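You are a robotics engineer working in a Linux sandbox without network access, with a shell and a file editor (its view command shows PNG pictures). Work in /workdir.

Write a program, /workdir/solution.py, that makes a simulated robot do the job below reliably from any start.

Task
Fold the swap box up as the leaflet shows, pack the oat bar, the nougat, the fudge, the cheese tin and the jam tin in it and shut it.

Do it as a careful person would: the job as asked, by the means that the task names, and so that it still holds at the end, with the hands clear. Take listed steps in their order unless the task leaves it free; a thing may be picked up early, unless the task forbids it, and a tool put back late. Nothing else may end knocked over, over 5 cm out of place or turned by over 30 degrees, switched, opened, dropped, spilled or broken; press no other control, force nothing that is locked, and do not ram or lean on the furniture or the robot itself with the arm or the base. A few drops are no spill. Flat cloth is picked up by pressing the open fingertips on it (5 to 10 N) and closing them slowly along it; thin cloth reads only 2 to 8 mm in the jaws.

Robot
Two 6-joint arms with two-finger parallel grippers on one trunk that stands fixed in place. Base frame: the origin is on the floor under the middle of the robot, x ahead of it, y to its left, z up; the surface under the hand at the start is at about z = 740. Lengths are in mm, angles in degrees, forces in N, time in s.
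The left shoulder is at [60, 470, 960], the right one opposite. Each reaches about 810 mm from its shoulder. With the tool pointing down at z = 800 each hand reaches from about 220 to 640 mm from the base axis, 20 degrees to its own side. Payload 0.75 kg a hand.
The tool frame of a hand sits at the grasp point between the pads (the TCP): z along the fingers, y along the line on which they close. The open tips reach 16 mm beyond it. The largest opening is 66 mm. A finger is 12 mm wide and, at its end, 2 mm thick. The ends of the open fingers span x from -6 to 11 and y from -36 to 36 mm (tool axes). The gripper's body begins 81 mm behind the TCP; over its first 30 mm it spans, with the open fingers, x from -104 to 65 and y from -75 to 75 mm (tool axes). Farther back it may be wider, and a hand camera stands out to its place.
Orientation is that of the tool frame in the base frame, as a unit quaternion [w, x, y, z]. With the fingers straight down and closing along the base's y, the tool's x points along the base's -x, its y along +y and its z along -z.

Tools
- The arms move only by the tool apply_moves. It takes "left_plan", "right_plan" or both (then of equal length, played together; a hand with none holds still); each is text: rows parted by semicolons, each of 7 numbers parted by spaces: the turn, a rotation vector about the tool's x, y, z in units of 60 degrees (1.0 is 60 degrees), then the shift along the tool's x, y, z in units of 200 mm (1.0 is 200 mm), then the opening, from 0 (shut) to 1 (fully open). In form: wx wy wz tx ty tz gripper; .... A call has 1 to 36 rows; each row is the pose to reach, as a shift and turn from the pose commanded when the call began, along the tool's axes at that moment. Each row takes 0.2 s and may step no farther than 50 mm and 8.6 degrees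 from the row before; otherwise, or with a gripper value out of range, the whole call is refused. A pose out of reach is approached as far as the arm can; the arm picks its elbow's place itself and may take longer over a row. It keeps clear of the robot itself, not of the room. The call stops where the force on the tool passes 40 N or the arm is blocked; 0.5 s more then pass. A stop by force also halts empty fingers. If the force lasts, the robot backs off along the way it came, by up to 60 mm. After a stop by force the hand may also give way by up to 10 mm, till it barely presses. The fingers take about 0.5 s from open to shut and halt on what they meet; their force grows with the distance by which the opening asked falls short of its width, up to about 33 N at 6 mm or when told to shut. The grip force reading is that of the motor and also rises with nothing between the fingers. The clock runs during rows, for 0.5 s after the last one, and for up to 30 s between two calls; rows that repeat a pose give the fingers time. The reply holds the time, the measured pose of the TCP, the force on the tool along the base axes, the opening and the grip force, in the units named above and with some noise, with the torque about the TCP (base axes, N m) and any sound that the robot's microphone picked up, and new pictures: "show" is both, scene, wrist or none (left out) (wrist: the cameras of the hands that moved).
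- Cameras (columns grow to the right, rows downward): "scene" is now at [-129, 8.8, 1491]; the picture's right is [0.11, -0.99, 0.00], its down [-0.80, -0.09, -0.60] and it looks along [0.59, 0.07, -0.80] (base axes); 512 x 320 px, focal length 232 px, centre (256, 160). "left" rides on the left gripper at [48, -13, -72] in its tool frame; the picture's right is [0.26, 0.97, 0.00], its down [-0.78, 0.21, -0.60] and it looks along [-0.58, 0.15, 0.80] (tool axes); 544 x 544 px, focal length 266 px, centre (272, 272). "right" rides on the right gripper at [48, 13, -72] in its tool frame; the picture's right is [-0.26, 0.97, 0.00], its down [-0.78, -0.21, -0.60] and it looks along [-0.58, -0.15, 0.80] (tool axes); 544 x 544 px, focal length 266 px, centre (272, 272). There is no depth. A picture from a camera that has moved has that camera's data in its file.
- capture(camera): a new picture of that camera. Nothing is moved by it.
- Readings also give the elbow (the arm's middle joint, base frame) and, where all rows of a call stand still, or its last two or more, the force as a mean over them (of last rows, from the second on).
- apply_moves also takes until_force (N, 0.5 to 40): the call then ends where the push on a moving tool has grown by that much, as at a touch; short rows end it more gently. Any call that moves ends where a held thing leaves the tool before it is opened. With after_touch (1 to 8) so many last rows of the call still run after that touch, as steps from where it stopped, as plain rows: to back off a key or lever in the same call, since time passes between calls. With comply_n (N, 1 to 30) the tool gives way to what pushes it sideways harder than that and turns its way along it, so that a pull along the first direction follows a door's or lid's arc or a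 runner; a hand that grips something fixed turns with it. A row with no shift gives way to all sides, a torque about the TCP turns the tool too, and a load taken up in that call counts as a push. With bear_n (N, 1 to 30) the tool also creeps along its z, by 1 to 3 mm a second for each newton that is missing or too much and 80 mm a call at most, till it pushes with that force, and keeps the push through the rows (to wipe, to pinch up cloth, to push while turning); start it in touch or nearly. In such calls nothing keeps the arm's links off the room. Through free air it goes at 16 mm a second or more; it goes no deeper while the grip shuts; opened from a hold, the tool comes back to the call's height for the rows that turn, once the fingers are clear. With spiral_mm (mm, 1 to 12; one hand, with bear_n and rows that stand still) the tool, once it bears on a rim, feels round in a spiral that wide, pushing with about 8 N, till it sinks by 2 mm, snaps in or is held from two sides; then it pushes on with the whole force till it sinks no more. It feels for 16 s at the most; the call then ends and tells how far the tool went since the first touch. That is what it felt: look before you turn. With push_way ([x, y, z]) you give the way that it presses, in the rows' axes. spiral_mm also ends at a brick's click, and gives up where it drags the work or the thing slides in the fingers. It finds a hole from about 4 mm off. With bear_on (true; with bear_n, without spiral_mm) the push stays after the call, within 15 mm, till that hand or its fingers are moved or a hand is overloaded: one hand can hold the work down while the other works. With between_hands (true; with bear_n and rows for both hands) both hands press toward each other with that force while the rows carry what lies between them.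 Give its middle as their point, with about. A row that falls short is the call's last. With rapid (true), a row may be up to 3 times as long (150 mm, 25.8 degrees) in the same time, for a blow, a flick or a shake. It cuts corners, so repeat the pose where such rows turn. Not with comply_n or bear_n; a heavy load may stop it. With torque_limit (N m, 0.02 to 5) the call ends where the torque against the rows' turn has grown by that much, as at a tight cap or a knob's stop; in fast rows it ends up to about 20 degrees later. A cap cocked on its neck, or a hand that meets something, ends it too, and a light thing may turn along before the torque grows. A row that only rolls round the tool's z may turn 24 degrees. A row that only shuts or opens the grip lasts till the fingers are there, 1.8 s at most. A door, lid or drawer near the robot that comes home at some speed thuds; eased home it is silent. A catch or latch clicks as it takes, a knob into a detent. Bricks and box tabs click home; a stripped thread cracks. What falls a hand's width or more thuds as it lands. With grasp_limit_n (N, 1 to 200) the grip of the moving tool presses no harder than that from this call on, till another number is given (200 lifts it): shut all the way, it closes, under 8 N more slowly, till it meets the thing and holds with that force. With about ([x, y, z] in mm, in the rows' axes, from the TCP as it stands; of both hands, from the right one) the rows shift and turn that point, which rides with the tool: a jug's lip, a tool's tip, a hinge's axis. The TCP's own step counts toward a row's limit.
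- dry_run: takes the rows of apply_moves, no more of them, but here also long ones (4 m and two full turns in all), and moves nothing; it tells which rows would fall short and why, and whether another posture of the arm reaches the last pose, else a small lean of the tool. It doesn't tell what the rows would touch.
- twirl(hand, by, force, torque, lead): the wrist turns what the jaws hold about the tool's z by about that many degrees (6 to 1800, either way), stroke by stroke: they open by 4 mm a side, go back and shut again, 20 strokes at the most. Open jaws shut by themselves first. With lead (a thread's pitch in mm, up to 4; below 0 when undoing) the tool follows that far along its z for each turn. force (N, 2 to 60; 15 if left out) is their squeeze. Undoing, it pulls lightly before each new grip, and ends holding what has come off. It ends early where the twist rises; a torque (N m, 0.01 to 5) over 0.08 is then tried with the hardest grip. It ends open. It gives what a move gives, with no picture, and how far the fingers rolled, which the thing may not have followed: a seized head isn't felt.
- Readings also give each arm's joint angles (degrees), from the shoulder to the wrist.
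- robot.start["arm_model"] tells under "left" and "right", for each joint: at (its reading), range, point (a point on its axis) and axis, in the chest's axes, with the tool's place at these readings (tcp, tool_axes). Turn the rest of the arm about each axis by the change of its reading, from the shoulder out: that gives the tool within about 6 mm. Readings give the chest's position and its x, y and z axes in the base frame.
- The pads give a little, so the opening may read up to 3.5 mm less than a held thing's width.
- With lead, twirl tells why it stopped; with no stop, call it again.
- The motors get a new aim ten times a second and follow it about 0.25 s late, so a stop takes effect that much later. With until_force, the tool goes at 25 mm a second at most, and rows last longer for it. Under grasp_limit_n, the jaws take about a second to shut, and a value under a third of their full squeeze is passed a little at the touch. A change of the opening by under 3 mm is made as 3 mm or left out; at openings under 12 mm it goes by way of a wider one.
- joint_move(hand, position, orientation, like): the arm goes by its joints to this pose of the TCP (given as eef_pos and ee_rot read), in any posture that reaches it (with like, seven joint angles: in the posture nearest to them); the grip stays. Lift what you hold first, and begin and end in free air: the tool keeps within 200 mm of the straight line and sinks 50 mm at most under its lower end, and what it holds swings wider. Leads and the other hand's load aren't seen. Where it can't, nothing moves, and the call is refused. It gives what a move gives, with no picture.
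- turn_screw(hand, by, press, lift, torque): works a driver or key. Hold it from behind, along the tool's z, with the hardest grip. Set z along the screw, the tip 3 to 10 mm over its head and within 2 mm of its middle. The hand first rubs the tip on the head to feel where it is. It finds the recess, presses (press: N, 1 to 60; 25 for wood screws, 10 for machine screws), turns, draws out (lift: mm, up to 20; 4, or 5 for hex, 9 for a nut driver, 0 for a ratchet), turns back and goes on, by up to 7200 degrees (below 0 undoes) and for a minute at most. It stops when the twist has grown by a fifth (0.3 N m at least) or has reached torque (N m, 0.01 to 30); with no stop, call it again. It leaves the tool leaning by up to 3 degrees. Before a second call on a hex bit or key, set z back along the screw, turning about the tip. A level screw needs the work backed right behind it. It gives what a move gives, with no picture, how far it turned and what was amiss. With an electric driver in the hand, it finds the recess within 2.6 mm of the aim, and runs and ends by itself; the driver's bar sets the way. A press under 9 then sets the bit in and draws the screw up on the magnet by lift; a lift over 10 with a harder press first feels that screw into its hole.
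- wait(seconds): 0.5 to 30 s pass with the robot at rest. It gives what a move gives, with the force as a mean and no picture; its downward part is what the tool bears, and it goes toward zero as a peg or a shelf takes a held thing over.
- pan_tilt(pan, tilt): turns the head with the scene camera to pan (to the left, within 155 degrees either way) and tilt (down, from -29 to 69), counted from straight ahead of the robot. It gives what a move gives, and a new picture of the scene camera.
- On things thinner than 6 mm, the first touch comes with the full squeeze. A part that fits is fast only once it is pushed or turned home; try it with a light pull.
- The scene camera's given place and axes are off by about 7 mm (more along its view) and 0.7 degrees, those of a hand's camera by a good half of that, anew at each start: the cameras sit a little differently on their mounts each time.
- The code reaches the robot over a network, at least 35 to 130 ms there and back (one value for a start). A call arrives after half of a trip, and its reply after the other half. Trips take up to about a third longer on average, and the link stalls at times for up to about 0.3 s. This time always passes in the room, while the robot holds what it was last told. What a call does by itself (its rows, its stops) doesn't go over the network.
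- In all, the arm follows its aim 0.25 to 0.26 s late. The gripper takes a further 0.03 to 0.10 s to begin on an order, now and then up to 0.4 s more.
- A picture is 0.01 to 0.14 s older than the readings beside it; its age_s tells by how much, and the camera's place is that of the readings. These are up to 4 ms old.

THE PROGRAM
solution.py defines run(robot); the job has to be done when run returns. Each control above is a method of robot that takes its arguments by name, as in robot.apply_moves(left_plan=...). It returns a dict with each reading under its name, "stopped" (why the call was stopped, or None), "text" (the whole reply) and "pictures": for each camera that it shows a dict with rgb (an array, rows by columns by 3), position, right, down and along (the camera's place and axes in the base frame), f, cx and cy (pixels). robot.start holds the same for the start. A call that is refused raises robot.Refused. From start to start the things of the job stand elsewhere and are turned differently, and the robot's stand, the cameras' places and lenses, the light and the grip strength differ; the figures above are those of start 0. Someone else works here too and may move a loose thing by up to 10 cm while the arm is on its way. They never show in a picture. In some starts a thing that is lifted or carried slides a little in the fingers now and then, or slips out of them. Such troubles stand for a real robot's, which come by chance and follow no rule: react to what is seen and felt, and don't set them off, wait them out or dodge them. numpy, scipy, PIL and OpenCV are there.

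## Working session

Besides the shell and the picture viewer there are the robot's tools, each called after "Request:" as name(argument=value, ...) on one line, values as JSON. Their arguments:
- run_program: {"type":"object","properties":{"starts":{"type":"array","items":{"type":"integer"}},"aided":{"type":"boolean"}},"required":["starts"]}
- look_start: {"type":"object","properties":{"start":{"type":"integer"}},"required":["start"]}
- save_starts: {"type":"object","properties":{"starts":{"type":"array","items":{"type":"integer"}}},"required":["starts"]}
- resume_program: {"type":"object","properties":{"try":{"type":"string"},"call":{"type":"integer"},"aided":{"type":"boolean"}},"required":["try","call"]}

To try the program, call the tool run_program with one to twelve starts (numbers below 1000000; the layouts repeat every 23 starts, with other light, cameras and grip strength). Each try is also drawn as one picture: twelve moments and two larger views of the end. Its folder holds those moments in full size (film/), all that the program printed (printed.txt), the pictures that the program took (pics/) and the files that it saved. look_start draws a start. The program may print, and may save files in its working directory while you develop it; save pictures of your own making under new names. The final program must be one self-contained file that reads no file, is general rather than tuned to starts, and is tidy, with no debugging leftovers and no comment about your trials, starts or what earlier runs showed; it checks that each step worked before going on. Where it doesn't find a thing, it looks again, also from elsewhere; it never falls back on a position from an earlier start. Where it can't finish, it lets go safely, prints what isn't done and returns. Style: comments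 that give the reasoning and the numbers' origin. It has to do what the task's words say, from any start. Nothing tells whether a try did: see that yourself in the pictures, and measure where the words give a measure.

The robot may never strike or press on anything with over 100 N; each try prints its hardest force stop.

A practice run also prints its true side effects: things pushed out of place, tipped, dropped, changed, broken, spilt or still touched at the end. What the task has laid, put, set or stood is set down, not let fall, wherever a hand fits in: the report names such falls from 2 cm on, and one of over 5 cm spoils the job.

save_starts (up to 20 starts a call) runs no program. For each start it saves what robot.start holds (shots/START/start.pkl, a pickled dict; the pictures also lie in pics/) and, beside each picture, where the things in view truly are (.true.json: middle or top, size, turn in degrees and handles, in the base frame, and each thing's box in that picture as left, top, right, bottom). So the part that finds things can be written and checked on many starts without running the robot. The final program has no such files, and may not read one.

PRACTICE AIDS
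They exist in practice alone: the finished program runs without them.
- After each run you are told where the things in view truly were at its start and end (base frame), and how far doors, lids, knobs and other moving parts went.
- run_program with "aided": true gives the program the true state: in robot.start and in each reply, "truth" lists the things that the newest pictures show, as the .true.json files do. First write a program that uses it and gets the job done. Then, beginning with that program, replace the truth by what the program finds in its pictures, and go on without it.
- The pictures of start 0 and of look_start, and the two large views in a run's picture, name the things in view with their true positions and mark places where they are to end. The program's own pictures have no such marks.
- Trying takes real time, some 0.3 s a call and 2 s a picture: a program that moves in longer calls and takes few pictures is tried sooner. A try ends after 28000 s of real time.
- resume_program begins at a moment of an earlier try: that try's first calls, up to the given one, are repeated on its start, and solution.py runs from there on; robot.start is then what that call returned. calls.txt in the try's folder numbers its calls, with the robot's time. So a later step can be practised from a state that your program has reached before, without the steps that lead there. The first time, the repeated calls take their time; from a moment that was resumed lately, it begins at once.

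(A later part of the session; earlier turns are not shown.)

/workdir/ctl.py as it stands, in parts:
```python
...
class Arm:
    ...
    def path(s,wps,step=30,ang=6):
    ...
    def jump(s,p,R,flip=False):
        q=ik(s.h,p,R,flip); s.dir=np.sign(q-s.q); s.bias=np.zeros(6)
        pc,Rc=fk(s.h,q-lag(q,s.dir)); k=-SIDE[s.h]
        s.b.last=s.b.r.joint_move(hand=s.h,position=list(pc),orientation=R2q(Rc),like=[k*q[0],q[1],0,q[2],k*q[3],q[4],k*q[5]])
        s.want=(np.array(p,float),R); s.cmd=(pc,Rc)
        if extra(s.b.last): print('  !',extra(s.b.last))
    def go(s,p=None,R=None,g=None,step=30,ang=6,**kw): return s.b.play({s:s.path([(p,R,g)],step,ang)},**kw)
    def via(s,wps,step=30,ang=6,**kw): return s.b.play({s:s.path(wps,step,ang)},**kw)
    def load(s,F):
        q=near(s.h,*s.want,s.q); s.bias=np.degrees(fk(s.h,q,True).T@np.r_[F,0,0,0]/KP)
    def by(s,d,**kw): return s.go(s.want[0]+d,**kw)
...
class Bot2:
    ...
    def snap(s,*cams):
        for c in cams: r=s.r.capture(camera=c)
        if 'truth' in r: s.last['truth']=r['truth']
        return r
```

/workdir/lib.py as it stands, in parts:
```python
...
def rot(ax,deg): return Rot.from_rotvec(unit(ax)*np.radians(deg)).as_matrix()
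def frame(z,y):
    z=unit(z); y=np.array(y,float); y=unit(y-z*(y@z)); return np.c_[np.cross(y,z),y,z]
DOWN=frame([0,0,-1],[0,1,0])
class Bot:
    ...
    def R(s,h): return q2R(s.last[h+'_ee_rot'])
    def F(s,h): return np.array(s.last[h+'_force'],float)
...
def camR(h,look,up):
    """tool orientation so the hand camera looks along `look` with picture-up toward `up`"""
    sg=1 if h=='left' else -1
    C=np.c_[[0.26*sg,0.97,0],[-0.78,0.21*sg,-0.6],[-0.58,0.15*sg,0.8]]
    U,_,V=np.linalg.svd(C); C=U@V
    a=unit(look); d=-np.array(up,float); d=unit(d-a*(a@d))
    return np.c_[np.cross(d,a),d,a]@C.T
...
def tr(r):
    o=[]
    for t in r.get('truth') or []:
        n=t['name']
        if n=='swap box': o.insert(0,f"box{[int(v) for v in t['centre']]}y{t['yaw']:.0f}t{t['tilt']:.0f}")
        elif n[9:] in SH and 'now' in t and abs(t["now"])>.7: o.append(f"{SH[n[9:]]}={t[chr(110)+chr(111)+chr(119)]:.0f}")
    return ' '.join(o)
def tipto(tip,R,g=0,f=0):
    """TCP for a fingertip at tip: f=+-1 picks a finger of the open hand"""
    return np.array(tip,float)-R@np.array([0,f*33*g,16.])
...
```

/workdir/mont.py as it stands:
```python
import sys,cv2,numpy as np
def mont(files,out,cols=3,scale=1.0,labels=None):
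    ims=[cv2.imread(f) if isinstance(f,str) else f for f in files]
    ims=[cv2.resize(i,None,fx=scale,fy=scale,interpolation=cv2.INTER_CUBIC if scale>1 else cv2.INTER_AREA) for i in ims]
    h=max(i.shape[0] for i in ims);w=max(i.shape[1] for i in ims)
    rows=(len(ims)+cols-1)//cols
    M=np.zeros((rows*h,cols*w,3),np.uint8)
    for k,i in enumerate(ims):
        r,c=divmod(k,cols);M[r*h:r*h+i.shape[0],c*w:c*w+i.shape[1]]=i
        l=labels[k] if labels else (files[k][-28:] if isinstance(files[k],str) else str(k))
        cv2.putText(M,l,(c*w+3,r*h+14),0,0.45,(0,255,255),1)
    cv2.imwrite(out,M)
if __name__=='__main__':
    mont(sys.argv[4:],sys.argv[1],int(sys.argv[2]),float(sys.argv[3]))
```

View /workdir/start0/pics/000_scene.png

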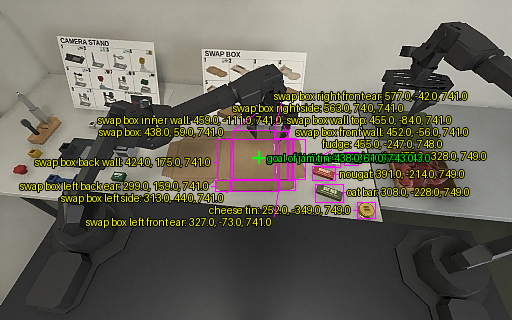

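```bash
cd /workdir; ls; ls runs | tail -20; ls shots/0 shots/0/pics; python3 -c "
import json
d=json.load(open('shots/0/pics/000_scene.true.json'))
for t in (d if isinstance(d,list) else d.get('things',d)): print(t)
" | cut -c1-420; ls *.png
```

```text
__pycache__
ctl.py
lib.py
mont.py
pics
runs
shots
solution.py
start0
vis.py
002_start11
003_start0
004_start0
005_start0
006_start0
006_start1
006_start2
007_start0
007_start4
008_start0
009_start0
010_start0
011_start0
012_start0
013_start0
014_start0
015_start0
shots/0:
pics
start.pkl

shots/0/pics:
000_left.json
000_left.png
000_left.true.json
000_right.json
000_right.png
000_right.true.json
000_scene.json
000_scene.png
000_scene.true.json
{'name': 'swap box', 'centre': [438.0, 59.0, 741.0], 'size': [203.0, 183.0, 3.0], 'yaw': 7.0, 'tilt': 0, 'foot_top_z': [740.0, 743.0], 'box': [230, 139, 279, 180]}
{'name': 'oat bar', 'centre': [308.0, -228.0, 749.0], 'size': [92.0, 34.0, 18.0], 'yaw': -107.0, 'tilt': 0, 'foot_top_z': [740.0, 758.0], 'box': [315, 184, 343, 202]}
{'name': 'swap box inside', 'top': [438.0, 61.0, 743.0], 'size': [176.0, 146.0], 'yaw': 7.0}
{'name': 'nougat', 'centre': [391.0, -214.0, 749.0], 'size': [80.0, 32.0, 18.0], 'yaw': -106.0, 'tilt': 0, 'foot_top_z': [740.0, 758.0], 'box': [312, 166, 335, 180]}
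{'name': 'fudge', 'centre': [455.0, -247.0, 748.0], 'size': [70.0, 40.0, 17.0], 'yaw': -93.0, 'tilt': 0, 'foot_top_z': [740.0, 757.0], 'box': [322, 155, 340, 167]}
{'name': 'cheese tin', 'centre': [252.0, -349.0, 749.0], 'size': [52.0, 52.0, 19.0], 'yaw': -81.0, 'tilt': 0, 'foot_top_z': [740.0, 759.0], 'box': [357, 202, 375, 218]}
{'name': 'jam tin', 'centre': [475.0, -328.0, 749.0], 'size': [52.0, 52.0, 19.0], 'yaw': -88.0, 'tilt': 0, 'foot_top_z': [740.0, 759.0], 'box': [344, 152, 358, 165]}
{'name': 'swap box left side', 'centre': [313.0, 44.0, 741.0], 'moves': 'turns', 'axis': [-0.12, 0.99, 0.0], 'pivot': [337.0, 47.0, 741.0], 'now': 0.0, 'shut_open': [90.0, 0.0], 'box': [230, 179, 279, 191]}
{'name': 'swap box left front ear', 'centre': [327.0, -73.0, 741.0], 'handles': [[340.0, -94.0, 741.0]], 'moves': 'turns', 'axis': [-0.99, -0.12, 0.0], 'pivot': [323.0, -44.0, 741.0], 'now': -0.0, 'shut_open': [90.0, 0.0], 'box': [278, 180, 295, 190]}
{'name': 'swap box front wall', 'centre': [452.0, -56.0, 741.0], 'moves': 'turns', 'axis': [-0.99, -0.12, 0.0], 'pivot': [449.0, -32.0, 741.0], 'now': -0.0, 'shut_open': [90.0, 0.0], 'box': [275, 138, 292, 180]}
{'name': 'swap box wall top', 'centre': [455.0, -84.0, 741.0], 'moves': 'turns', 'axis': [-0.99, -0.12, 0.0], 'pivot': [455.0, -81.0, 741.0], 'now': -0.0, 'shut_open': [90.0, 0.0], 'box': [287, 139, 293, 179]}
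{'name': 'swap box left back ear', 'centre': [299.0, 159.0, 741.0], 'handles': [[306.0, 181.0, 741.0]], 'moves': 'turns', 'axis': [0.99, 0.12, 0.0], 'pivot': [302.0, 132.0, 741.0], 'now': 0.0, 'shut_open': [90.0, 0.0], 'box': [215, 180, 231, 191]}
{'name': 'swap box inner wall', 'centre': [459.0, -111.0, 741.0], 'handles': [[461.0, -127.0, 741.0]], 'moves': 'turns', 'axis': [-0.99, -0.12, 0.0], 'pivot': [456.0, -87.0, 741.0], 'now': 0.0, 'shut_open': [90.0, 0.0], 'box': [288, 139, 305, 179]}
{'name': 'swap box back wall', 'centre': [424.0, 175.0, 741.0], 'moves': 'turns', 'axis': [0.99, 0.12, 0.0], 'pivot': [427.0, 150.0, 741.0], 'now': -0.0, 'shut_open': [90.0, 0.0], 'box': [217, 139, 233, 180]}
{'name': 'swap box right side', 'centre': [563.0, 74.0, 741.0], 'moves': 'turns', 'axis': [0.12, -0.99, 0.0], 'pivot': [539.0, 71.0, 741.0], 'now': 0.0, 'shut_open': [90.0, 0.0], 'box': [233, 130, 275, 139]}
{'name': 'swap box right front ear', 'centre': [577.0, -42.0, 741.0], 'handles': [[576.0, -66.0, 741.0]], 'moves': 'turns', 'axis': [-0.99, -0.12, 0.0], 'pivot': [574.0, -13.0, 741.0], 'now': -0.0, 'shut_open': [90.0, 0.0], 'box': [274, 131, 288, 139]}ls: cannot access '*.png': No such file or directory
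```

```bash
cd /workdir; python3 -c "
import json
d=json.load(open('shots/0/pics/000_scene.true.json'))
for t in d[15:]: print(t)
" | cut -c1-420; ls pics runs/015_start0 runs/015_start0/pics runs/003_start0/pics runs/004_start0/pics; cat runs/015_start0/printed.txt
```

```text
pics:

runs/003_start0/pics:
000_left.json
000_left.png
000_right.json
000_right.png
000_scene.json
000_scene.png
001_left.json
001_left.png
002_left.json
002_left.png
003_left.json
003_left.png
004_left.json
004_left.png
006_left.json
006_left.png
007_left.json
007_left.png
007_scene.json
007_scene.png
008_scene.json
008_scene.png

runs/004_start0/pics:
000_left.json
000_left.png
000_right.json
000_right.png
000_scene.json
000_scene.png
005_left.json
005_left.png
007_left.json
007_left.png
009_left.json
009_left.png
012_left.json
012_left.png
014_left.json
014_left.png
016_left.json
016_left.png
017_left.json
017_left.png
018_left.json
018_left.png

runs/015_start0:
calls.txt
film
film.png
pics
printed.txt
solution.py
state.pkl

runs/015_start0/pics:
000_left.json
000_left.png
000_right.json
000_right.png
000_scene.json
000_scene.png
009_right.json
009_right.png
019_right.json
019_right.png
023_right.json
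023_right.png
024_scene.json
024_scene.png
press l #4 tip[452.3 121.7 743.3] e[1.8 0.8 2.2] F[-4.9  5.  20.9] w0.0 box[439, 58, 741]y7t0
above [-158.7  -19.7   20. ] [0.5 1.9 2.6] box[439, 58, 741]y7t0
down [-159.2  -20.     2.6] [-2.4 -1.3  8.6] box[439, 58, 741]y7t0
push [-156.4  -18.1    2.5] [ -5.8 -12.    6.2] box[439, 58, 741]y7t0
bias [-151.3  -20.     2.5] [-9.7 -8.2  4.1] box[439, 58, 741]y7t0
 l #9 tip[452.6 121.6 743.4] e[2.1 0.7 2.3] F[-4.7  9.7 23.4] w0.0 box[439, 58, 741]y7t0
bias [-151.   -20.2    2.1] [-20.2 -13.9  11.1] box[439, 58, 741]y7t0
 l #10 tip[452.6 121.6 743.4] e[2.1 0.7 2.3] F[ 6.5  4.7 21.4] w0.0 box[439, 58, 741]y7t0
lift [-150.7  -20.6    2.1] [-12.6   4.9  -3.2] box[440, 58, 741]y7t0
lift [-147.9  -23.6    2.2] [-8.  10.9 -7. ] box[442, 58, 741]y8t0
lift [-145.1  -27.2    4.4] [-6.4 11.9 -8.3] box[445, 58, 741]y9t0 Ls=3
lift [-143.4  -29.     8.8] [-5.8 12.1 -8.1] box[446, 58, 741]y10t0 Ls=8
lift [-141.3  -31.1   11.8] [-6.  11.7 -8.8] box[447, 58, 741]y11t0 Ls=11
fold [-126.3  -21.    22.8] [ -4.6 -11.3   2.9] box[448, 57, 741]y11t0
end l #17 tip[455.  121.1 743.6] e[4.3 0.3 2.5] F[-1.8  2.  16.8] w0.0 box[448, 57, 741]y11t0Traceback (most recent call last):
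  File "<string>", line 4, in <module>
    for t in d[15:]: print(t)
             ~^^^^^
KeyError: slice(15, None, None)
```

```bash
cd /workdir; python3 -c "
import json
d=json.load(open('shots/0/pics/000_scene.true.json'))
print(d.keys())
for t in d['things'][15:]: print(t)
for k in d:
  if k!='things': print(k,d[k])
" | cut -c1-420; python3 mont.py /tmp/m.png 3 0.9 runs/003_start0/pics/00[123467]_left.png
```

```text
dict_keys(['time_s', 'things'])
{'name': 'swap box right front ear', 'centre': [577.0, -42.0, 741.0], 'handles': [[576.0, -66.0, 741.0]], 'moves': 'turns', 'axis': [-0.99, -0.12, 0.0], 'pivot': [574.0, -13.0, 741.0], 'now': -0.0, 'shut_open': [90.0, 0.0], 'box': [274, 131, 288, 139]}
time_s 0.0
```

View /tmp/m.png

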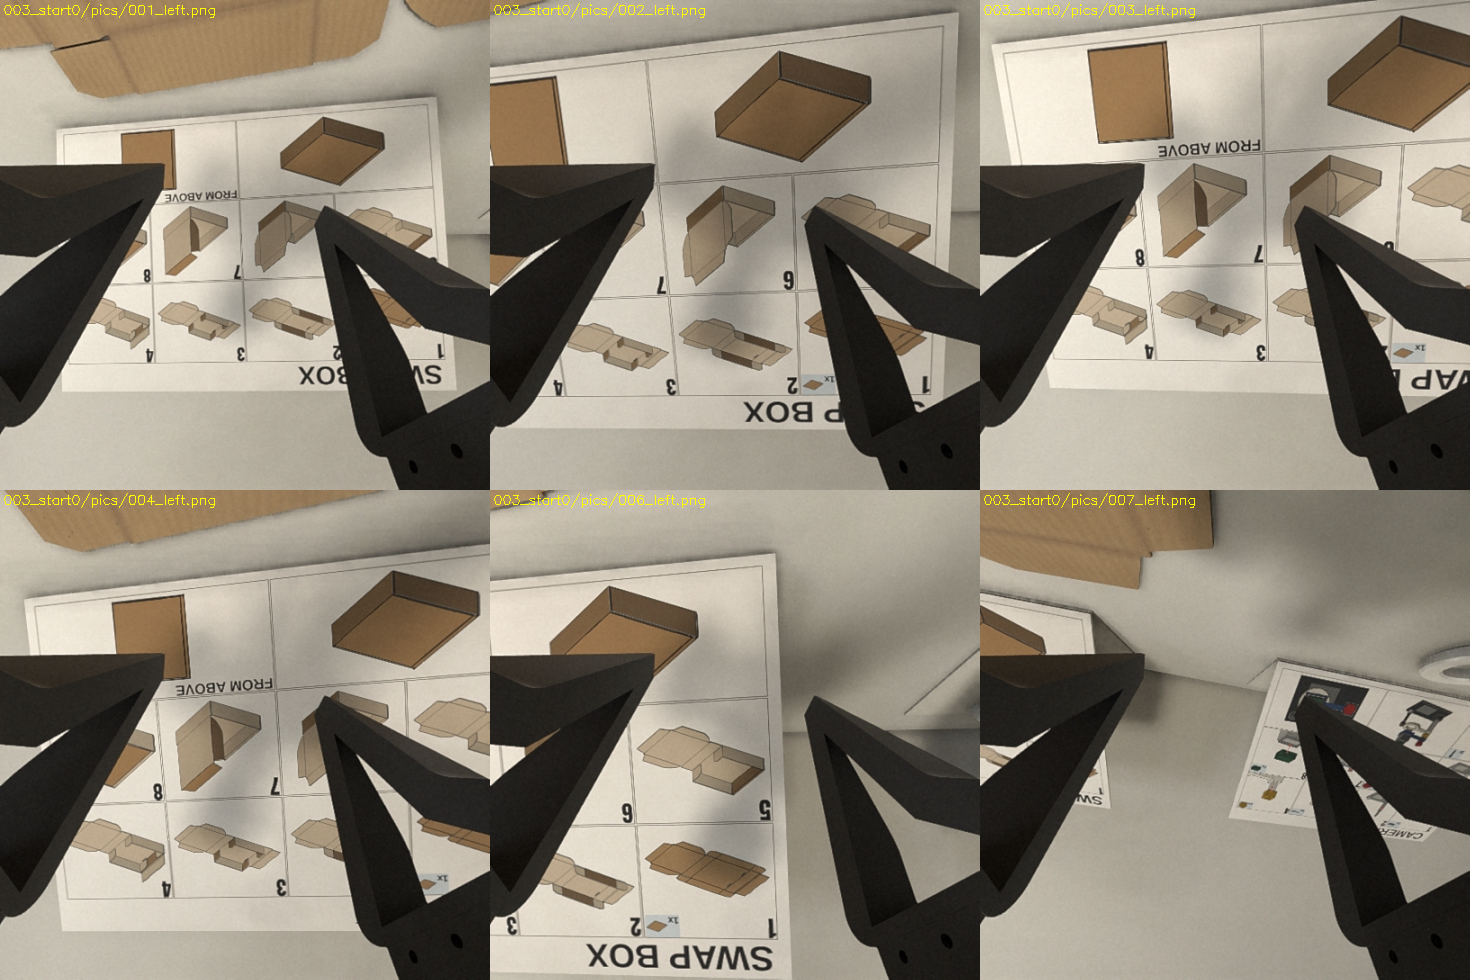

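```bash
cd /workdir; cat > solution.py <<'E'
import sys,os; sys.path.insert(0,'/workdir')
from ctl import *
def run(robot):
    b=Bot2(robot); L,Rr=b.L,b.Rt
    B=rot([0,0,1],7); O=np.array([438,59,740.])
    W=lambda u,v,z:O+B@np.array([u,v,z])
    D=lambda u,v,z:B@np.array([u,v,z],float)
    L.jump([400,300,950],DOWN)
    R0=frame(D(0,0,-1),D(-1,0,0))
    RR=lambda a:rot(D(0,1,0),a)@R0      # a>0: outer finger up
    A=lambda u,z,a,w=66:tipto(W(u,-40,z),RR(a),w/66,-1)
    def rep(t): print(t,b.n,'A',B.T@(Rr.p+Rr.R@[0,-Rr.w/2,16]-O),'B',B.T@(Rr.p+Rr.R@[0,Rr.w/2,16]-O),Rr.F,Rr.w,b.last['right_grip_force'],tr(b.last))
    Rr.jump(A(-90,100,-3),RR(-3)); Rr.go(A(-90,20,-3),g=1); rep('above')
    Rr.go(A(-90,3,-3),step=8); rep('down'); b.snap('right')
    Rr.load([0,0,-16]); Rr.go(); rep('press')
    Rr.go(g=0,grasp_limit_n=10); rep('shut'); b.snap('right')
    w=Rr.w
    for a in (3,10,20,30,40):
        Rr.go(A(-90-(66-w)/2,3,a,w),RR(a),ang=3); rep('roll')
    b.snap('right')
    Rr.go(g=1); rep('open'); b.snap('right','scene')
    Rr.bias*=0; Rr.by([0,0,60]); rep('up'); robot.wait(seconds=10); b.snap('right'); rep('wait')
E
```

```text
(no output)
```

Request:
run_program(starts=[0], aided=true)

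```text
start 0: the program crashed; ended at 18 s after 11 calls; force stops 0; side effects: swap box is still touched; picture: runs/016_start0/film.png
truly, at the start (base frame, mm): swap box middle [438.0, 59.0, 741.0], turned 7.0 degrees; oat bar middle [308.0, -228.0, 749.0], turned -107.0 degrees; swap box inside top [438.0, 61.0, 743.0], turned 7.0 degrees; nougat middle [391.0, -214.0, 749.0], turned -106.0 degrees; fudge middle [455.0, -247.0, 748.0], turned -93.0 degrees; cheese tin middle [252.0, -349.0, 749.0], turned -81.0 degrees; jam tin middle [475.0, -328.0, 749.0], turned -88.0 degrees; swap box left side middle [313.0, 44.0, 741.0], turned to 0.0 degrees (shut 90.0, open 0.0); swap box left front ear middle [327.0, -73.0, 741.0], turned to -0.0 degrees (shut 90.0, open 0.0); swap box front wall middle [452.0, -56.0, 741.0], turned to -0.0 degrees (shut 90.0, open 0.0); swap box wall top middle [455.0, -84.0, 741.0], turned to -0.0 degrees (shut 90.0, open 0.0); swap box left back ear middle [299.0, 159.0, 741.0], turned to 0.0 degrees (shut 90.0, open 0.0); swap box inner wall middle [459.0, -111.0, 741.0], turned to 0.0 degrees (shut 90.0, open 0.0); swap box back wall middle [424.0, 175.0, 741.0], turned to -0.0 degrees (shut 90.0, open 0.0); swap box right side middle [563.0, 74.0, 741.0], turned to 0.0 degrees (shut 90.0, open 0.0); swap box right front ear middle [577.0, -42.0, 741.0], turned to -0.0 degrees (shut 90.0, open 0.0)
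truly, at the end (base frame, mm): swap box middle [421.0, 50.0, 741.0], turned 5.0 degrees; oat bar middle [308.0, -228.0, 749.0], turned -107.0 degrees; swap box inside top [421.0, 52.0, 743.0], turned 5.0 degrees; nougat middle [391.0, -214.0, 749.0], turned -106.0 degrees; fudge middle [455.0, -247.0, 748.0], turned -93.0 degrees; cheese tin middle [252.0, -349.0, 749.0], turned -81.0 degrees; swap box left side middle [296.0, 38.0, 742.0], turned to 0.1 degrees (shut 90.0, open 0.0); swap box left front ear middle [307.0, -79.0, 742.0], turned to 0.0 degrees (shut 90.0, open 0.0); swap box front wall middle [432.0, -66.0, 742.0], turned to 0.0 degrees (shut 90.0, open 0.0); swap box wall top middle [434.0, -94.0, 742.0], turned to -0.0 degrees (shut 90.0, open 0.0); swap box inner wall middle [437.0, -121.0, 742.0], turned to -0.0 degrees (shut 90.0, open 0.0); swap box left back ear middle [285.0, 154.0, 742.0], turned to 0.0 degrees (shut 90.0, open 0.0); swap box back wall middle [411.0, 166.0, 741.0], turned to 0.0 degrees (shut 90.0, open 0.0); swap box lid middle [401.0, 276.0, 742.0], turned to -0.0 degrees (shut 90.0, open 0.0); swap box right side middle [547.0, 61.0, 742.0], turned to -0.0 degrees (shut 90.0, open 0.0); swap box lid flap middle [391.0, 382.0, 742.0], turned to -0.0 degrees (shut 90.0, open 0.0)
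truly, parts that move: swap box left side turns from 90 (shut) to 0 (open) degrees: 0 at the start, 0 to 7.9 on the way, 0.1 at the end; swap box left front ear turns from 90 (shut) to 0 (open) degrees: -0 at the start, -0 to -0 on the way, 0 at the end; swap box front wall turns from 90 (shut) to 0 (open) degrees: -0 at the start, -0 to -0 on the way, 0 at the end; swap box wall top turns from 90 (shut) to 0 (open) degrees: -0 at the start, -0 to -0 on the way, -0 at the end; swap box left back ear turns from 90 (shut) to 0 (open) degrees: 0 at the start, 0 to 0 on the way, 0 at the end; swap box inner wall turns from 90 (shut) to 0 (open) degrees: 0 at the start, 0 to 0 on the way, -0 at the end; swap box back wall turns from 90 (shut) to 0 (open) degrees: -0 at the start, -0 to -0 on the way, 0 at the end; swap box right side turns from 90 (shut) to 0 (open) degrees: 0 at the start, 0 to 0 on the way, -0 at the end
above 3 A [-91.2 -38.6  18.3] B [-157.   -39.1   14.9] [1.3 2.2 2.9] 65.9 0.1 box[438, 59, 741]y7t0
down 4 A [-90.8 -38.5   4.5] B [-156.6  -38.6    1. ] [-3.2 -5.1  9.7] 65.9 0.0 box[438, 59, 741]y7t0
press 5 A [-90.5 -38.3   4.4] B [-155.9  -38.2    0.5] [-0.9  0.1 19.4] 65.5 0.1 box[439, 59, 741]y7t0
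shut 6 A [-91.5 -38.4   4.3] B [-150.1  -38.4    0.6] [-0.6 -1.9 19.8] 58.7 7.8 box[438, 59, 741]y7t0
roll 7 A [-91.2 -39.    4.1] B [-149.5  -39.     6.7] [-3.7 -6.2 13.6] 58.3 9.3 box[438, 59, 741]y7t0 Ls=8
roll 8 A [-93.8 -40.3   3.6] B [-142.8  -40.6   12. ] [-3.3 -6.  11.8] 49.7 1.0 box[436, 58, 741]y7t0
LIMIT right [ 55.1  66.5  38.3  15.1  89.7 -44. ]
roll 9 A [-112.8  -46.3    2.7] B [-123.2  -46.3    6.6] [7.9 9.3 4.6] 11.2 0.0 box[421, 50, 741]y5t0
LIMIT right [ 54.4  69.4  32.8  16.7  94.1 -43.6]
LIMIT right [ 53.8  73.4  25.2  18.5  99.4 -42.7]
Traceback (most recent call last):
  File "solution.py", line 19, in run
    Rr.go(A(-90-(66-w)/2,3,a,w),RR(a),ang=3); rep('roll')
    ~~~~~^^^^^^^^^^^^^^^^^^^^^^^^^^^^^^^^^^^
  File "/workdir/ctl.py", line 52, in go
    def go(s,p=None,R=None,g=None,step=30,ang=6,**kw): return s.b.play({s:s.path([(p,R,g)],step,ang)},**kw)
                                                              ~~~~~~~~^^^^^^^^^^^^^^^^^^^^^^^^^^^^^^^^^^^^^
  File "/workdir/ctl.py", line 83, in play
    paths={a:a.comp(p+[p[-1]]*(n-len(p))) for a,p in paths.items()}
             ~~~~~~^^^^^^^^^^^^^^^^^^^^^^
  File "/workdir/ctl.py", line 40, in comp
    q=near(s.h,p,R,q0); s.dir=np.clip(s.dir+(q-q0)/.15,-1,1); q0=q
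  File "/workdir/ctl.py", line 12, in near
    if q is None: raise RuntimeError(f'unreachable {h} {p}')
                  ^^^^^^^^^^^^^^^^^^^^^^^^^^^^^^^^^^^^^^^^^^
RuntimeError: unreachable right [331.5   5.6 770.7]
```

```bash
cd /workdir; cat > solution.py <<'E'
import sys,os; sys.path.insert(0,'/workdir')
from ctl import *
def run(robot):
    b=Bot2(robot); L,Rr=b.L,b.Rt
    B=rot([0,0,1],7); O=np.array([438,59,740.])
    W=lambda u,v,z:O+B@np.array([u,v,z])
    D=lambda u,v,z:B@np.array([u,v,z],float)
    H=L
    R0=frame(D(0,0,-1),D(1,0,0))
    RR=lambda a:rot(D(0,1,0),a)@R0      # a>0: outer finger up
    A=lambda u,z,a,w=66:tipto(W(u,50,z),RR(a),w/66,1)
    def rep(t): print(t,b.n,'A',B.T@(H.p+H.R@[0,H.w/2,16]-O),'B',B.T@(H.p+H.R@[0,-H.w/2,16]-O),H.F,H.w,b.last[H.h+'_grip_force'],tr(b.last))
    H.jump(A(-88,100,-4),RR(-4)); H.go(A(-88,20,-4),g=1); rep('above')
    H.go(A(-88,3,-4),step=8); rep('down'); b.snap(H.h)
    H.load([0,0,-30]); H.go(); rep('press')
    H.go(g=0,grasp_limit_n=20); rep('shut'); b.snap(H.h)
    w=H.w
    for a in (0,3,6,9,12,16,20,25,30,35):
        H.go(A(-88-(66-w)/2,3,a,w),RR(a),ang=3); rep('roll')
        if H.w<45: break
    b.snap(H.h)
    H.go(g=1); rep('open'); b.snap(H.h,'scene')
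    H.bias*=0; H.by([0,0,60]); rep('up'); robot.wait(seconds=10); b.snap(H.h); rep('wait')
E
```

```text
(no output)
```

Request:
run_program(starts=[0], aided=true)

```text
start 0: the program ran to its end; ended at 30 s after 24 calls; force stops 1, the hardest at 40 N; side effects: none; picture: runs/017_start0/film.png
truly, at the start (base frame, mm): swap box middle [438.0, 59.0, 741.0], turned 7.0 degrees; oat bar middle [308.0, -228.0, 749.0], turned -107.0 degrees; swap box inside top [438.0, 61.0, 743.0], turned 7.0 degrees; nougat middle [391.0, -214.0, 749.0], turned -106.0 degrees; fudge middle [455.0, -247.0, 748.0], turned -93.0 degrees; cheese tin middle [252.0, -349.0, 749.0], turned -81.0 degrees; jam tin middle [475.0, -328.0, 749.0], turned -88.0 degrees; swap box left side middle [313.0, 44.0, 741.0], turned to 0.0 degrees (shut 90.0, open 0.0); swap box left front ear middle [327.0, -73.0, 741.0], turned to -0.0 degrees (shut 90.0, open 0.0); swap box front wall middle [452.0, -56.0, 741.0], turned to -0.0 degrees (shut 90.0, open 0.0); swap box wall top middle [455.0, -84.0, 741.0], turned to -0.0 degrees (shut 90.0, open 0.0); swap box left back ear middle [299.0, 159.0, 741.0], turned to 0.0 degrees (shut 90.0, open 0.0); swap box inner wall middle [459.0, -111.0, 741.0], turned to 0.0 degrees (shut 90.0, open 0.0); swap box back wall middle [424.0, 175.0, 741.0], turned to -0.0 degrees (shut 90.0, open 0.0); swap box right side middle [563.0, 74.0, 741.0], turned to 0.0 degrees (shut 90.0, open 0.0); swap box right front ear middle [577.0, -42.0, 741.0], turned to -0.0 degrees (shut 90.0, open 0.0)
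truly, at the end (base frame, mm): swap box middle [449.0, 55.0, 741.0], turned 7.0 degrees; oat bar middle [308.0, -228.0, 749.0], turned -107.0 degrees; swap box inside top [449.0, 57.0, 743.0], turned 7.0 degrees; nougat middle [391.0, -214.0, 749.0], turned -106.0 degrees; fudge middle [455.0, -247.0, 748.0], turned -93.0 degrees; cheese tin middle [252.0, -349.0, 749.0], turned -81.0 degrees; jam tin middle [475.0, -328.0, 749.0], turned -88.0 degrees; swap box left side middle [324.0, 39.0, 745.0], turned to 8.4 degrees (shut 90.0, open 0.0); swap box left back ear middle [310.0, 154.0, 745.0], turned to 0.4 degrees (shut 90.0, open 0.0); swap box back wall middle [435.0, 170.0, 742.0], turned to 0.2 degrees (shut 90.0, open 0.0); swap box left front ear middle [339.0, -77.0, 746.0], turned to 0.9 degrees (shut 90.0, open 0.0); swap box left lid wing middle [305.0, 269.0, 742.0], turned to 0.7 degrees (shut 90.0, open 0.0); swap box front wall middle [464.0, -60.0, 742.0], turned to 0.6 degrees (shut 90.0, open 0.0); swap box lid middle [421.0, 280.0, 742.0], turned to -0.2 degrees (shut 90.0, open 0.0); swap box wall top middle [467.0, -88.0, 742.0], turned to -0.0 degrees (shut 90.0, open 0.0); swap box right side middle [574.0, 71.0, 741.0], turned to -0.0 degrees (shut 90.0, open 0.0)
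truly, parts that move: swap box left side turns from 90 (shut) to 0 (open) degrees: 0 at the start, 0 to 32.5 on the way, 8.4 at the end; swap box left front ear turns from 90 (shut) to 0 (open) degrees: -0 at the start, -0 to 0.9 on the way, 0.9 at the end; swap box front wall turns from 90 (shut) to 0 (open) degrees: -0 at the start, -0 to 0.7 on the way, 0.6 at the end; swap box wall top turns from 90 (shut) to 0 (open) degrees: -0 at the start, -0 to -0 on the way, -0 at the end; swap box left back ear turns from 90 (shut) to 0 (open) degrees: 0 at the start, 0 to 0.4 on the way, 0.4 at the end; swap box inner wall turns from 90 (shut) to 0 (open) degrees: 0 at the start, 0 to 0 on the way, -0 at the end; swap box back wall turns from 90 (shut) to 0 (open) degrees: -0 at the start, -0 to 0.5 on the way, 0.2 at the end; swap box right side turns from 90 (shut) to 0 (open) degrees: 0 at the start, 0 to 0 on the way, -0 at the end
above 2 A [-88.3  50.   19.1] B [-154.    50.3   14.4] [-0.2 -0.7  3.1] 65.9 0.1 box[438, 59, 741]y7t0
down 3 A [-88.4  50.1   6.5] B [-154.1   50.8    1.6] [-2.4  3.  14.7] 65.9 0.0 box[438, 59, 741]y7t0
press 4 A [-88.4  50.2   6.5] B [-154.1   50.9    1.6] [-1.8  3.4 34.4] 65.9 0.1 box[438, 59, 741]y7t0
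  ! 5 stopped in row 1 (left hand): the force on the tool passed its limit at 40 N (the readings are from after the stop); the commanded pose is now the measured one
shut 5 A [-94.5  50.3   6. ] B [-154.2   50.9    1.9] [ 0.4 -0.4 -0.9] 59.8 0.0 box[438, 59, 741]y7t0
roll 6 A [-103.1   50.3    4.2] B [-148.5   51.     4.6] [-5.9  6.9 22. ] 45.4 19.2 box[438, 59, 741]y7t0 Ls=2
roll 7 A [-103.4   50.1    4.5] B [-148.7   50.8    7.1] [-6.4  7.7 20.3] 45.4 19.5 box[438, 59, 741]y7t0 Ls=5
roll 8 A [-103.2   50.     4.7] B [-148.3   50.6    9.7] [-8.1 10.4 21.6] 45.4 19.6 box[438, 59, 741]y7t0 Ls=8
roll 9 A [-103.    50.     4.9] B [-147.8   50.6   12.4] [-7.8  8.6 21.7] 45.4 19.4 box[438, 59, 741]y7t0 Ls=11
roll 10 A [-103.2   49.9    5.1] B [-147.6   50.3   15. ] [-6.1  6.3 17.1] 45.4 18.5 box[438, 59, 741]y7t0 Ls=14
roll 11 A [-103.    49.9    5.3] B [-146.4   50.3   18.4] [-6.5  5.7 17.8] 45.4 19.4 box[438, 59, 741]y7t0 Ls=18
roll 12 A [-102.9   49.8    5.5] B [-145.4   50.2   21.6] [-6.3  6.7 17.6] 45.4 19.4 box[438, 59, 741]y7t0 Ls=22
roll 13 A [-102.6   49.9    5.8] B [-143.5   50.2   25.5] [-6.2  6.6 16.6] 45.4 19.2 box[438, 59, 741]y7t0 Ls=27
roll 14 A [-102.3   49.7    6.2] B [-141.3   50.    29.5] [-6.1  7.1 16.7] 45.4 18.9 box[438, 59, 741]y7t0 Ls=32
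roll 15 A [-117.3   51.6    8.8] B [-124.2   51.5   13.9] [-3.8  3.4  2.9] 8.6 0.0 box[432, 60, 741]y7t0 Ls=8
open 16 A [-104.8   45.8    5.6] B [-155.1   45.6   44.2] [-4.8  3.  17.4] 63.4 0.0 box[447, 55, 744]y8t1 Ls=2 Lfe=1
up 17 A [-86.4  45.   70.7] B [-140.7   46.1  107.3] [ 3.  -2.3 -4.3] 65.5 0.0 box[449, 55, 741]y7t0 Ls=8 Lfe=1
wait 17 A [-86.4  45.   70.7] B [-140.7   46.1  107.3] [ 3.  -2.3 -4.3] 65.5 0.0 box[449, 55, 741]y7t0 Ls=8 Lfe=1
```

```bash
cd /workdir
cat > solution.py <<'E'
import sys,os; sys.path.insert(0,'/workdir')
from ctl import *
def run(robot):
    b=Bot2(robot); L,Rr=b.L,b.Rt
    B=rot([0,0,1],7); O=np.array([438,59,740.])
    W=lambda u,v,z:O+B@np.array([u,v,z])
    D=lambda u,v,z:B@np.array([u,v,z],float)
    H=L
    R0=frame(D(0,0,-1),D(1,0,0))
    RR=lambda a:rot(D(0,1,0),a)@R0      # a>0: outer finger up
    A=lambda u,z,a,w=66:tipto(W(u,50,z),RR(a),w/66,1)
    def rep(t): print(t,b.n,'A',(B.T@(H.p+H.R@[0,H.w/2,16]-O))[[0,2]],'B',(B.T@(H.p+H.R@[0,-H.w/2,16]-O))[[0,2]],H.F[2],'M%.2f'%(B.T@b.last['left_moment'])[1],H.w,b.last[H.h+'_grip_force'],tr(b.last))
    H.jump(A(-90,100,-4),RR(-4)); H.go(A(-90,20,-8),RR(-8),g=1)
    for a in (-8,-6,-4,-2,0,2,4):
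        H.bias*=0; H.go(A(-90,20,a),RR(a))
        H.go(A(-90,max(3,-66*np.sin(np.radians(a))),a),step=8); H.load([0,0,-10]); H.go(); rep(f'tilt{a}')
    H.bias*=0; H.go(A(-90,20,-2),RR(-2)); H.go(A(-90,3,-2),step=8); H.load([0,0,-14]); H.go(); rep('press')
    H.go(g=0,grasp_limit_n=20); rep('shut'); b.snap(H.h)
    w=H.w; uA=(B.T@(H.p+H.R@[0,H.w/2,16]-O))[0]
    H.go(A(uA,1,22,w),RR(22),ang=4); rep('roll')
    H.go(grasp_limit_n=12); rep('soft')
    for a in (30,40,50):
        H.go(A(uA,1,a,w),RR(a),ang=4); rep('roll')
        if H.w<35: break
    b.snap(H.h)
    H.bias*=0;H.go(g=1); rep('open'); b.snap(H.h,'scene')
    H.by([0,0,60]); rep('up')
E
```

```text
(no output)
```

Request:
run_program(starts=[0], aided=true)

```text
start 0: the program ran to its end; ended at 39 s after 38 calls; force stops 0; side effects: none; picture: runs/018_start0/film.png
truly, at the start (base frame, mm): swap box middle [438.0, 59.0, 741.0], turned 7.0 degrees; oat bar middle [308.0, -228.0, 749.0], turned -107.0 degrees; swap box inside top [438.0, 61.0, 743.0], turned 7.0 degrees; nougat middle [391.0, -214.0, 749.0], turned -106.0 degrees; fudge middle [455.0, -247.0, 748.0], turned -93.0 degrees; cheese tin middle [252.0, -349.0, 749.0], turned -81.0 degrees; jam tin middle [475.0, -328.0, 749.0], turned -88.0 degrees; swap box left side middle [313.0, 44.0, 741.0], turned to 0.0 degrees (shut 90.0, open 0.0); swap box left front ear middle [327.0, -73.0, 741.0], turned to -0.0 degrees (shut 90.0, open 0.0); swap box front wall middle [452.0, -56.0, 741.0], turned to -0.0 degrees (shut 90.0, open 0.0); swap box wall top middle [455.0, -84.0, 741.0], turned to -0.0 degrees (shut 90.0, open 0.0); swap box left back ear middle [299.0, 159.0, 741.0], turned to 0.0 degrees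 (shut 90.0, open 0.0); swap box inner wall middle [459.0, -111.0, 741.0], turned to 0.0 degrees (shut 90.0, open 0.0); swap box back wall middle [424.0, 175.0, 741.0], turned to -0.0 degrees (shut 90.0, open 0.0); swap box right side middle [563.0, 74.0, 741.0], turned to 0.0 degrees (shut 90.0, open 0.0); swap box right front ear middle [577.0, -42.0, 741.0], turned to -0.0 degrees (shut 90.0, open 0.0)
truly, at the end (base frame, mm): swap box middle [444.0, 63.0, 794.0], turned 6.0 degrees; oat bar middle [308.0, -228.0, 749.0], turned -107.0 degrees; swap box inside top [444.0, 65.0, 796.0], turned 6.0 degrees; nougat middle [391.0, -214.0, 749.0], turned -106.0 degrees; fudge middle [455.0, -247.0, 748.0], turned -93.0 degrees; cheese tin middle [252.0, -349.0, 749.0], turned -81.0 degrees; jam tin middle [475.0, -328.0, 749.0], turned -88.0 degrees; swap box left side middle [321.0, 49.0, 804.0], turned to 22.2 degrees (shut 90.0, open 0.0); swap box left back ear middle [308.0, 164.0, 799.0], turned to 0.1 degrees (shut 90.0, open 0.0); swap box back wall middle [431.0, 178.0, 788.0], turned to -2.4 degrees (shut 90.0, open 0.0); swap box left front ear middle [334.0, -67.0, 809.0], turned to -0.1 degrees (shut 90.0, open 0.0); swap box left lid wing middle [303.0, 278.0, 777.0], turned to 0.0 degrees (shut 90.0, open 0.0); swap box front wall middle [457.0, -53.0, 800.0], turned to 0.8 degrees (shut 90.0, open 0.0); swap box lid middle [419.0, 288.0, 777.0], turned to -1.3 degrees (shut 90.0, open 0.0); swap box wall top middle [460.0, -80.0, 801.0], turned to -0.1 degrees (shut 90.0, open 0.0); swap box right side middle [570.0, 77.0, 794.0], turned to -0.0 degrees (shut 90.0, open 0.0)
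truly, parts that move: swap box left side turns from 90 (shut) to 0 (open) degrees: 0 at the start, 0 to 53.3 on the way, 22.2 at the end; swap box left front ear turns from 90 (shut) to 0 (open) degrees: -0 at the start, -0.1 to -0 on the way, -0.1 at the end; swap box front wall turns from 90 (shut) to 0 (open) degrees: -0 at the start, -0 to 0.9 on the way, 0.8 at the end; swap box wall top turns from 90 (shut) to 0 (open) degrees: -0 at the start, -0.1 to -0 on the way, -0.1 at the end; swap box left back ear turns from 90 (shut) to 0 (open) degrees: 0 at the start, 0 to 0.1 on the way, 0.1 at the end; swap box inner wall turns from 90 (shut) to 0 (open) degrees: 0 at the start, 0 to 0 on the way, -0 at the end; swap box back wall turns from 90 (shut) to 0 (open) degrees: -0 at the start, -2.4 to 0.2 on the way, -2.4 at the end; swap box right side turns from 90 (shut) to 0 (open) degrees: 0 at the start, 0 to 0 on the way, -0 at the end
tilt-8 5 A [-88.6  11.5] B [-153.8    2. ] 19.3 M0.72 65.9 0.1 box[438, 59, 741]y7t0
tilt-6 8 A [-89.8   8.6] B [-155.3    1.8] 17.2 M0.45 65.9 0.1 box[438, 59, 741]y7t0
tilt-4 11 A [-88.6   6.5] B [-154.3    1.8] 14.1 M0.49 65.9 0.0 box[438, 59, 741]y7t0
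tilt-2 14 A [-86.7   4.4] B [-152.6    1.8] 14.7 M0.01 65.9 0.0 box[438, 59, 741]y7t0
tilt0 17 A [-89.6   4.4] B [-155.5    4.2] 12.6 M-0.29 65.9 0.2 box[437, 59, 741]y7t0
tilt2 20 A [-89.3   4.5] B [-155.2    6.5] 13.1 M-0.32 65.9 0.0 box[436, 60, 741]y7t0
tilt4 23 A [-87.9   4.5] B [-153.6    9.1] 13.9 M-0.21 65.9 0.0 box[436, 60, 741]y7t0
press 26 A [-89.5   4.3] B [-155.4    1.8] 15.8 M-0.08 65.9 0.1 box[436, 61, 741]y7t0
shut 27 A [-98.4   4.3] B [-151.3    2.1] 19.0 M-0.38 52.9 17.8 box[435, 60, 741]y7t0
roll 28 A [-103.7    5.1] B [-146.5   23. ] 18.7 M-0.66 46.4 19.8 box[436, 60, 741]y7t0 Ls=25
soft 29 A [-103.6    5.1] B [-146.5   22.9] 17.0 M-0.46 46.4 13.3 box[436, 60, 741]y7t0 Ls=25
roll 30 A [-103.6    5.8] B [-143.4   29.2] 16.4 M-0.64 46.1 12.9 box[436, 60, 741]y7t0 Ls=33
roll 31 A [-103.3    5.9] B [-138.4   35.7] 17.0 M-0.61 46.1 12.9 box[436, 60, 741]y7t0 Ls=43
roll 32 A [-102.5    7. ] B [-131.4   42.3] 16.3 M-0.51 45.7 10.7 box[436, 60, 741]y7t0 Ls=53
open 33 A [-100.     5.7] B [-140.2   55.6] 15.0 M0.27 64.1 0.1 box[439, 60, 742]y7t0 Ls=22 fw=1
up 34 A [-93.1  56.2] B [-135.7  106.5] -5.7 M-0.17 65.9 0.6 box[445, 63, 794]y6t3 Ls=22 bw=-2 fw=1 lid=-1
```

View /workdir/runs/018_start0/film.png

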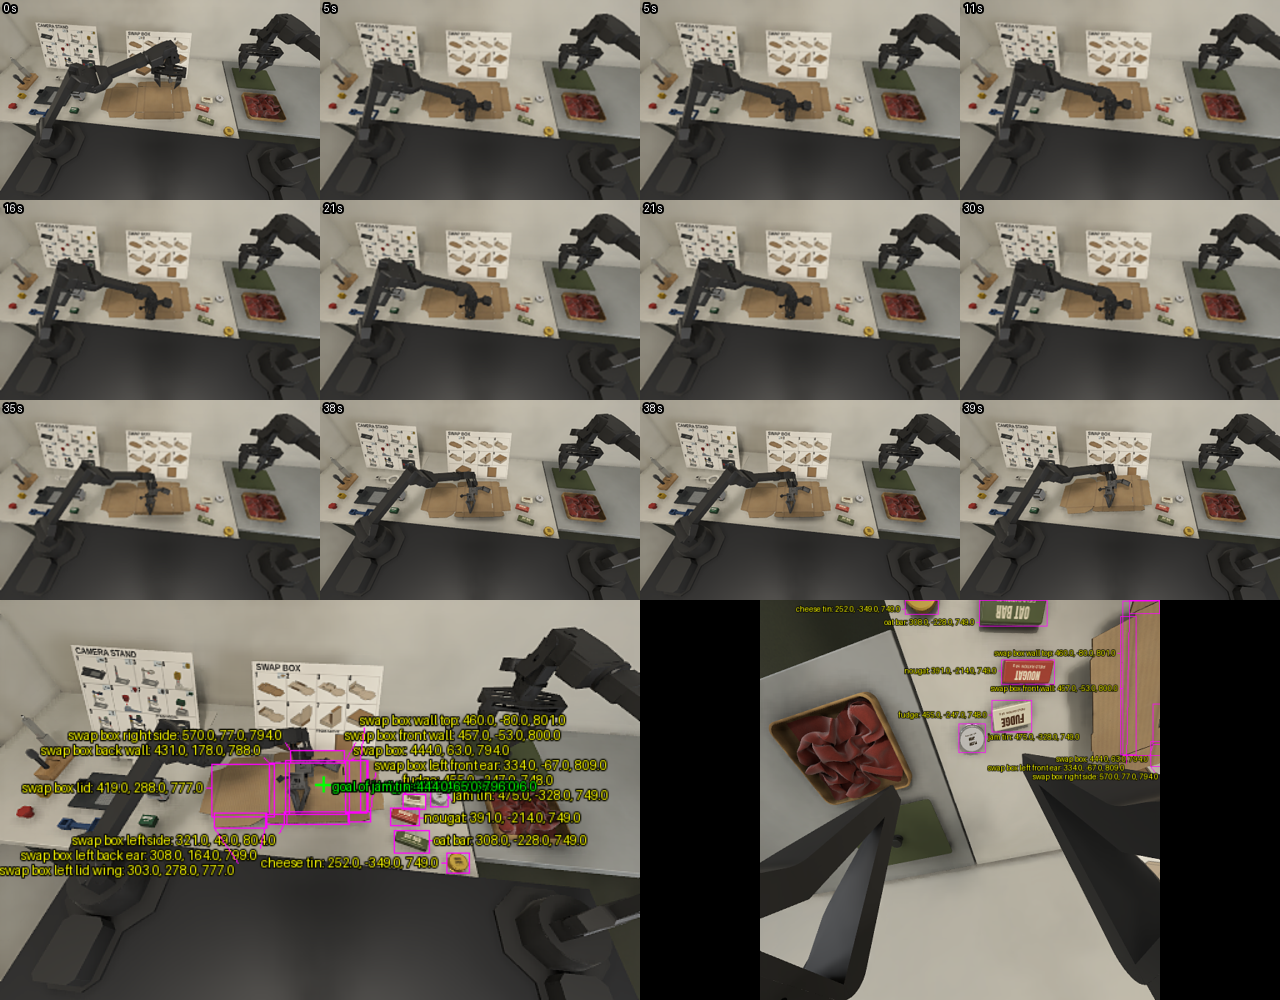

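```bash
cd /workdir; ls runs/018_start0/pics runs/018_start0/film; python3 mont.py /tmp/m.png 3 0.9 runs/018_start0/pics/0[1-9]*_left.png
```

```text
runs/018_start0/film:
00_0s.png
01_5s.png
02_5s.png
03_11s.png
04_16s.png
05_21s.png
06_21s.png
07_30s.png
08_35s.png
09_38s.png
10_38s.png
11_39s.png

runs/018_start0/pics:
000_left.json
000_left.png
000_right.json
000_right.png
000_scene.json
000_scene.png
033_left.json
033_left.png
040_left.json
040_left.png
042_left.json
042_left.png
043_scene.json
043_scene.png
```

View /tmp/m.png

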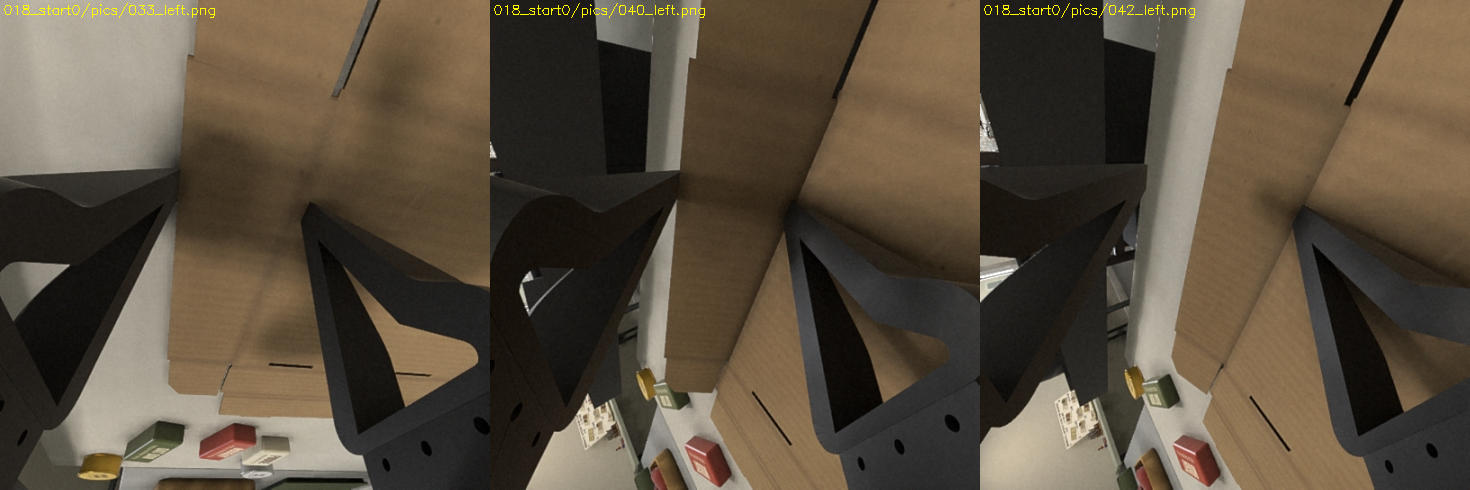

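```bash
cd /workdir
cat > solution.py <<'E'
import sys,os; sys.path.insert(0,'/workdir')
from ctl import *
def run(robot):
    b=Bot2(robot); L,Rr=b.L,b.Rt
    Rr.jump([400,-130,950],camR('right',[0,1,-.1],[0,0,1]))
    L.jump([400,130,900],DOWN); b.snap('right')
    L.jump([400,130,900],frame([0,0,-1],[1,0,0])); b.snap('right'); L.go(g=0); b.snap('right'); L.go(g=1)
    B=rot([0,0,1],7); O=np.array([438,59,740.])
    W=lambda u,v,z:O+B@np.array([u,v,z])
    D=lambda u,v,z:B@np.array([u,v,z],float)
    H=L
    R0=frame(D(0,0,-1),D(1,0,0))
    RR=lambda a:rot(D(0,1,0),a)@R0      # a>0: outer finger up
    A=lambda u,z,a,w=66:tipto(W(u,60,z),RR(a),w/66,1)
    Bf=lambda u,z,w=66:tipto(W(u,60,z),R0,w/66,-1)
    def rep(t): print(t,b.n,'A',(B.T@(H.p+H.R@[0,H.w/2,16]-O))[[0,2]],'B',(B.T@(H.p+H.R@[0,-H.w/2,16]-O))[[0,2]],H.F,H.w,tr(b.last))
    H.jump(A(-90,100,-4),RR(-4))
    RH=frame([.3,.6,-1],[-1,0,0])
    Rr.jump(tipto(W(0,-60,100),RH),RH); Rr.go(tipto(W(0,-60,15),RH),g=0); Rr.go(tipto(W(0,-60,3),RH),step=8); Rr.load([0,0,-14]); Rr.go(); Rr.rep('hold')
    H.go(A(-90,20,-2),RR(-2)); H.go(A(-90,3,-2),step=8); H.load([0,0,-14]); H.go(); rep('press')
    H.go(g=0,grasp_limit_n=20); rep('shut')
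    w=46; uA=-103
    H.go(A(uA,1,22,w),RR(22),ang=4); rep('roll')
    H.go(A(uA,1,45,w),RR(45),ang=4,grasp_limit_n=12); rep('roll')
    H.bias*=0;H.go(g=1,grasp_limit_n=200); rep('open')
    H.go(A(-100,40,30),RR(30)); rep('out')
    H.via([(Bf(-165,50),R0,1),(Bf(-165,6),R0,1)]); rep('outside')
    def arc(th,r=38): t=np.radians(th); return Bf(-101.5-r*np.cos(t)-1.5*np.sin(t),1.5+r*np.sin(t)-1.5*np.cos(t))
    H.via([(Bf(-148,8),R0,1),(Bf(-138,22),R0,1),(Bf(-125,32),R0,1)],step=8); rep('up')
    for th0,th in ((70,90),(90,120),(100,140),(100,160)):
        H.via([(arc(t),R0,1) for t in range(th0,th+1,10)],step=8); rep('fold')
        H.via([(arc(t),R0,1) for t in range(th,49,-15)]+[(Bf(-145,30),R0,1)],step=15); rep('  back')
    b.snap('left','scene'); b.last=robot.wait(seconds=20); b.snap('left'); rep('wait')
E
```

```text
(no output)
```

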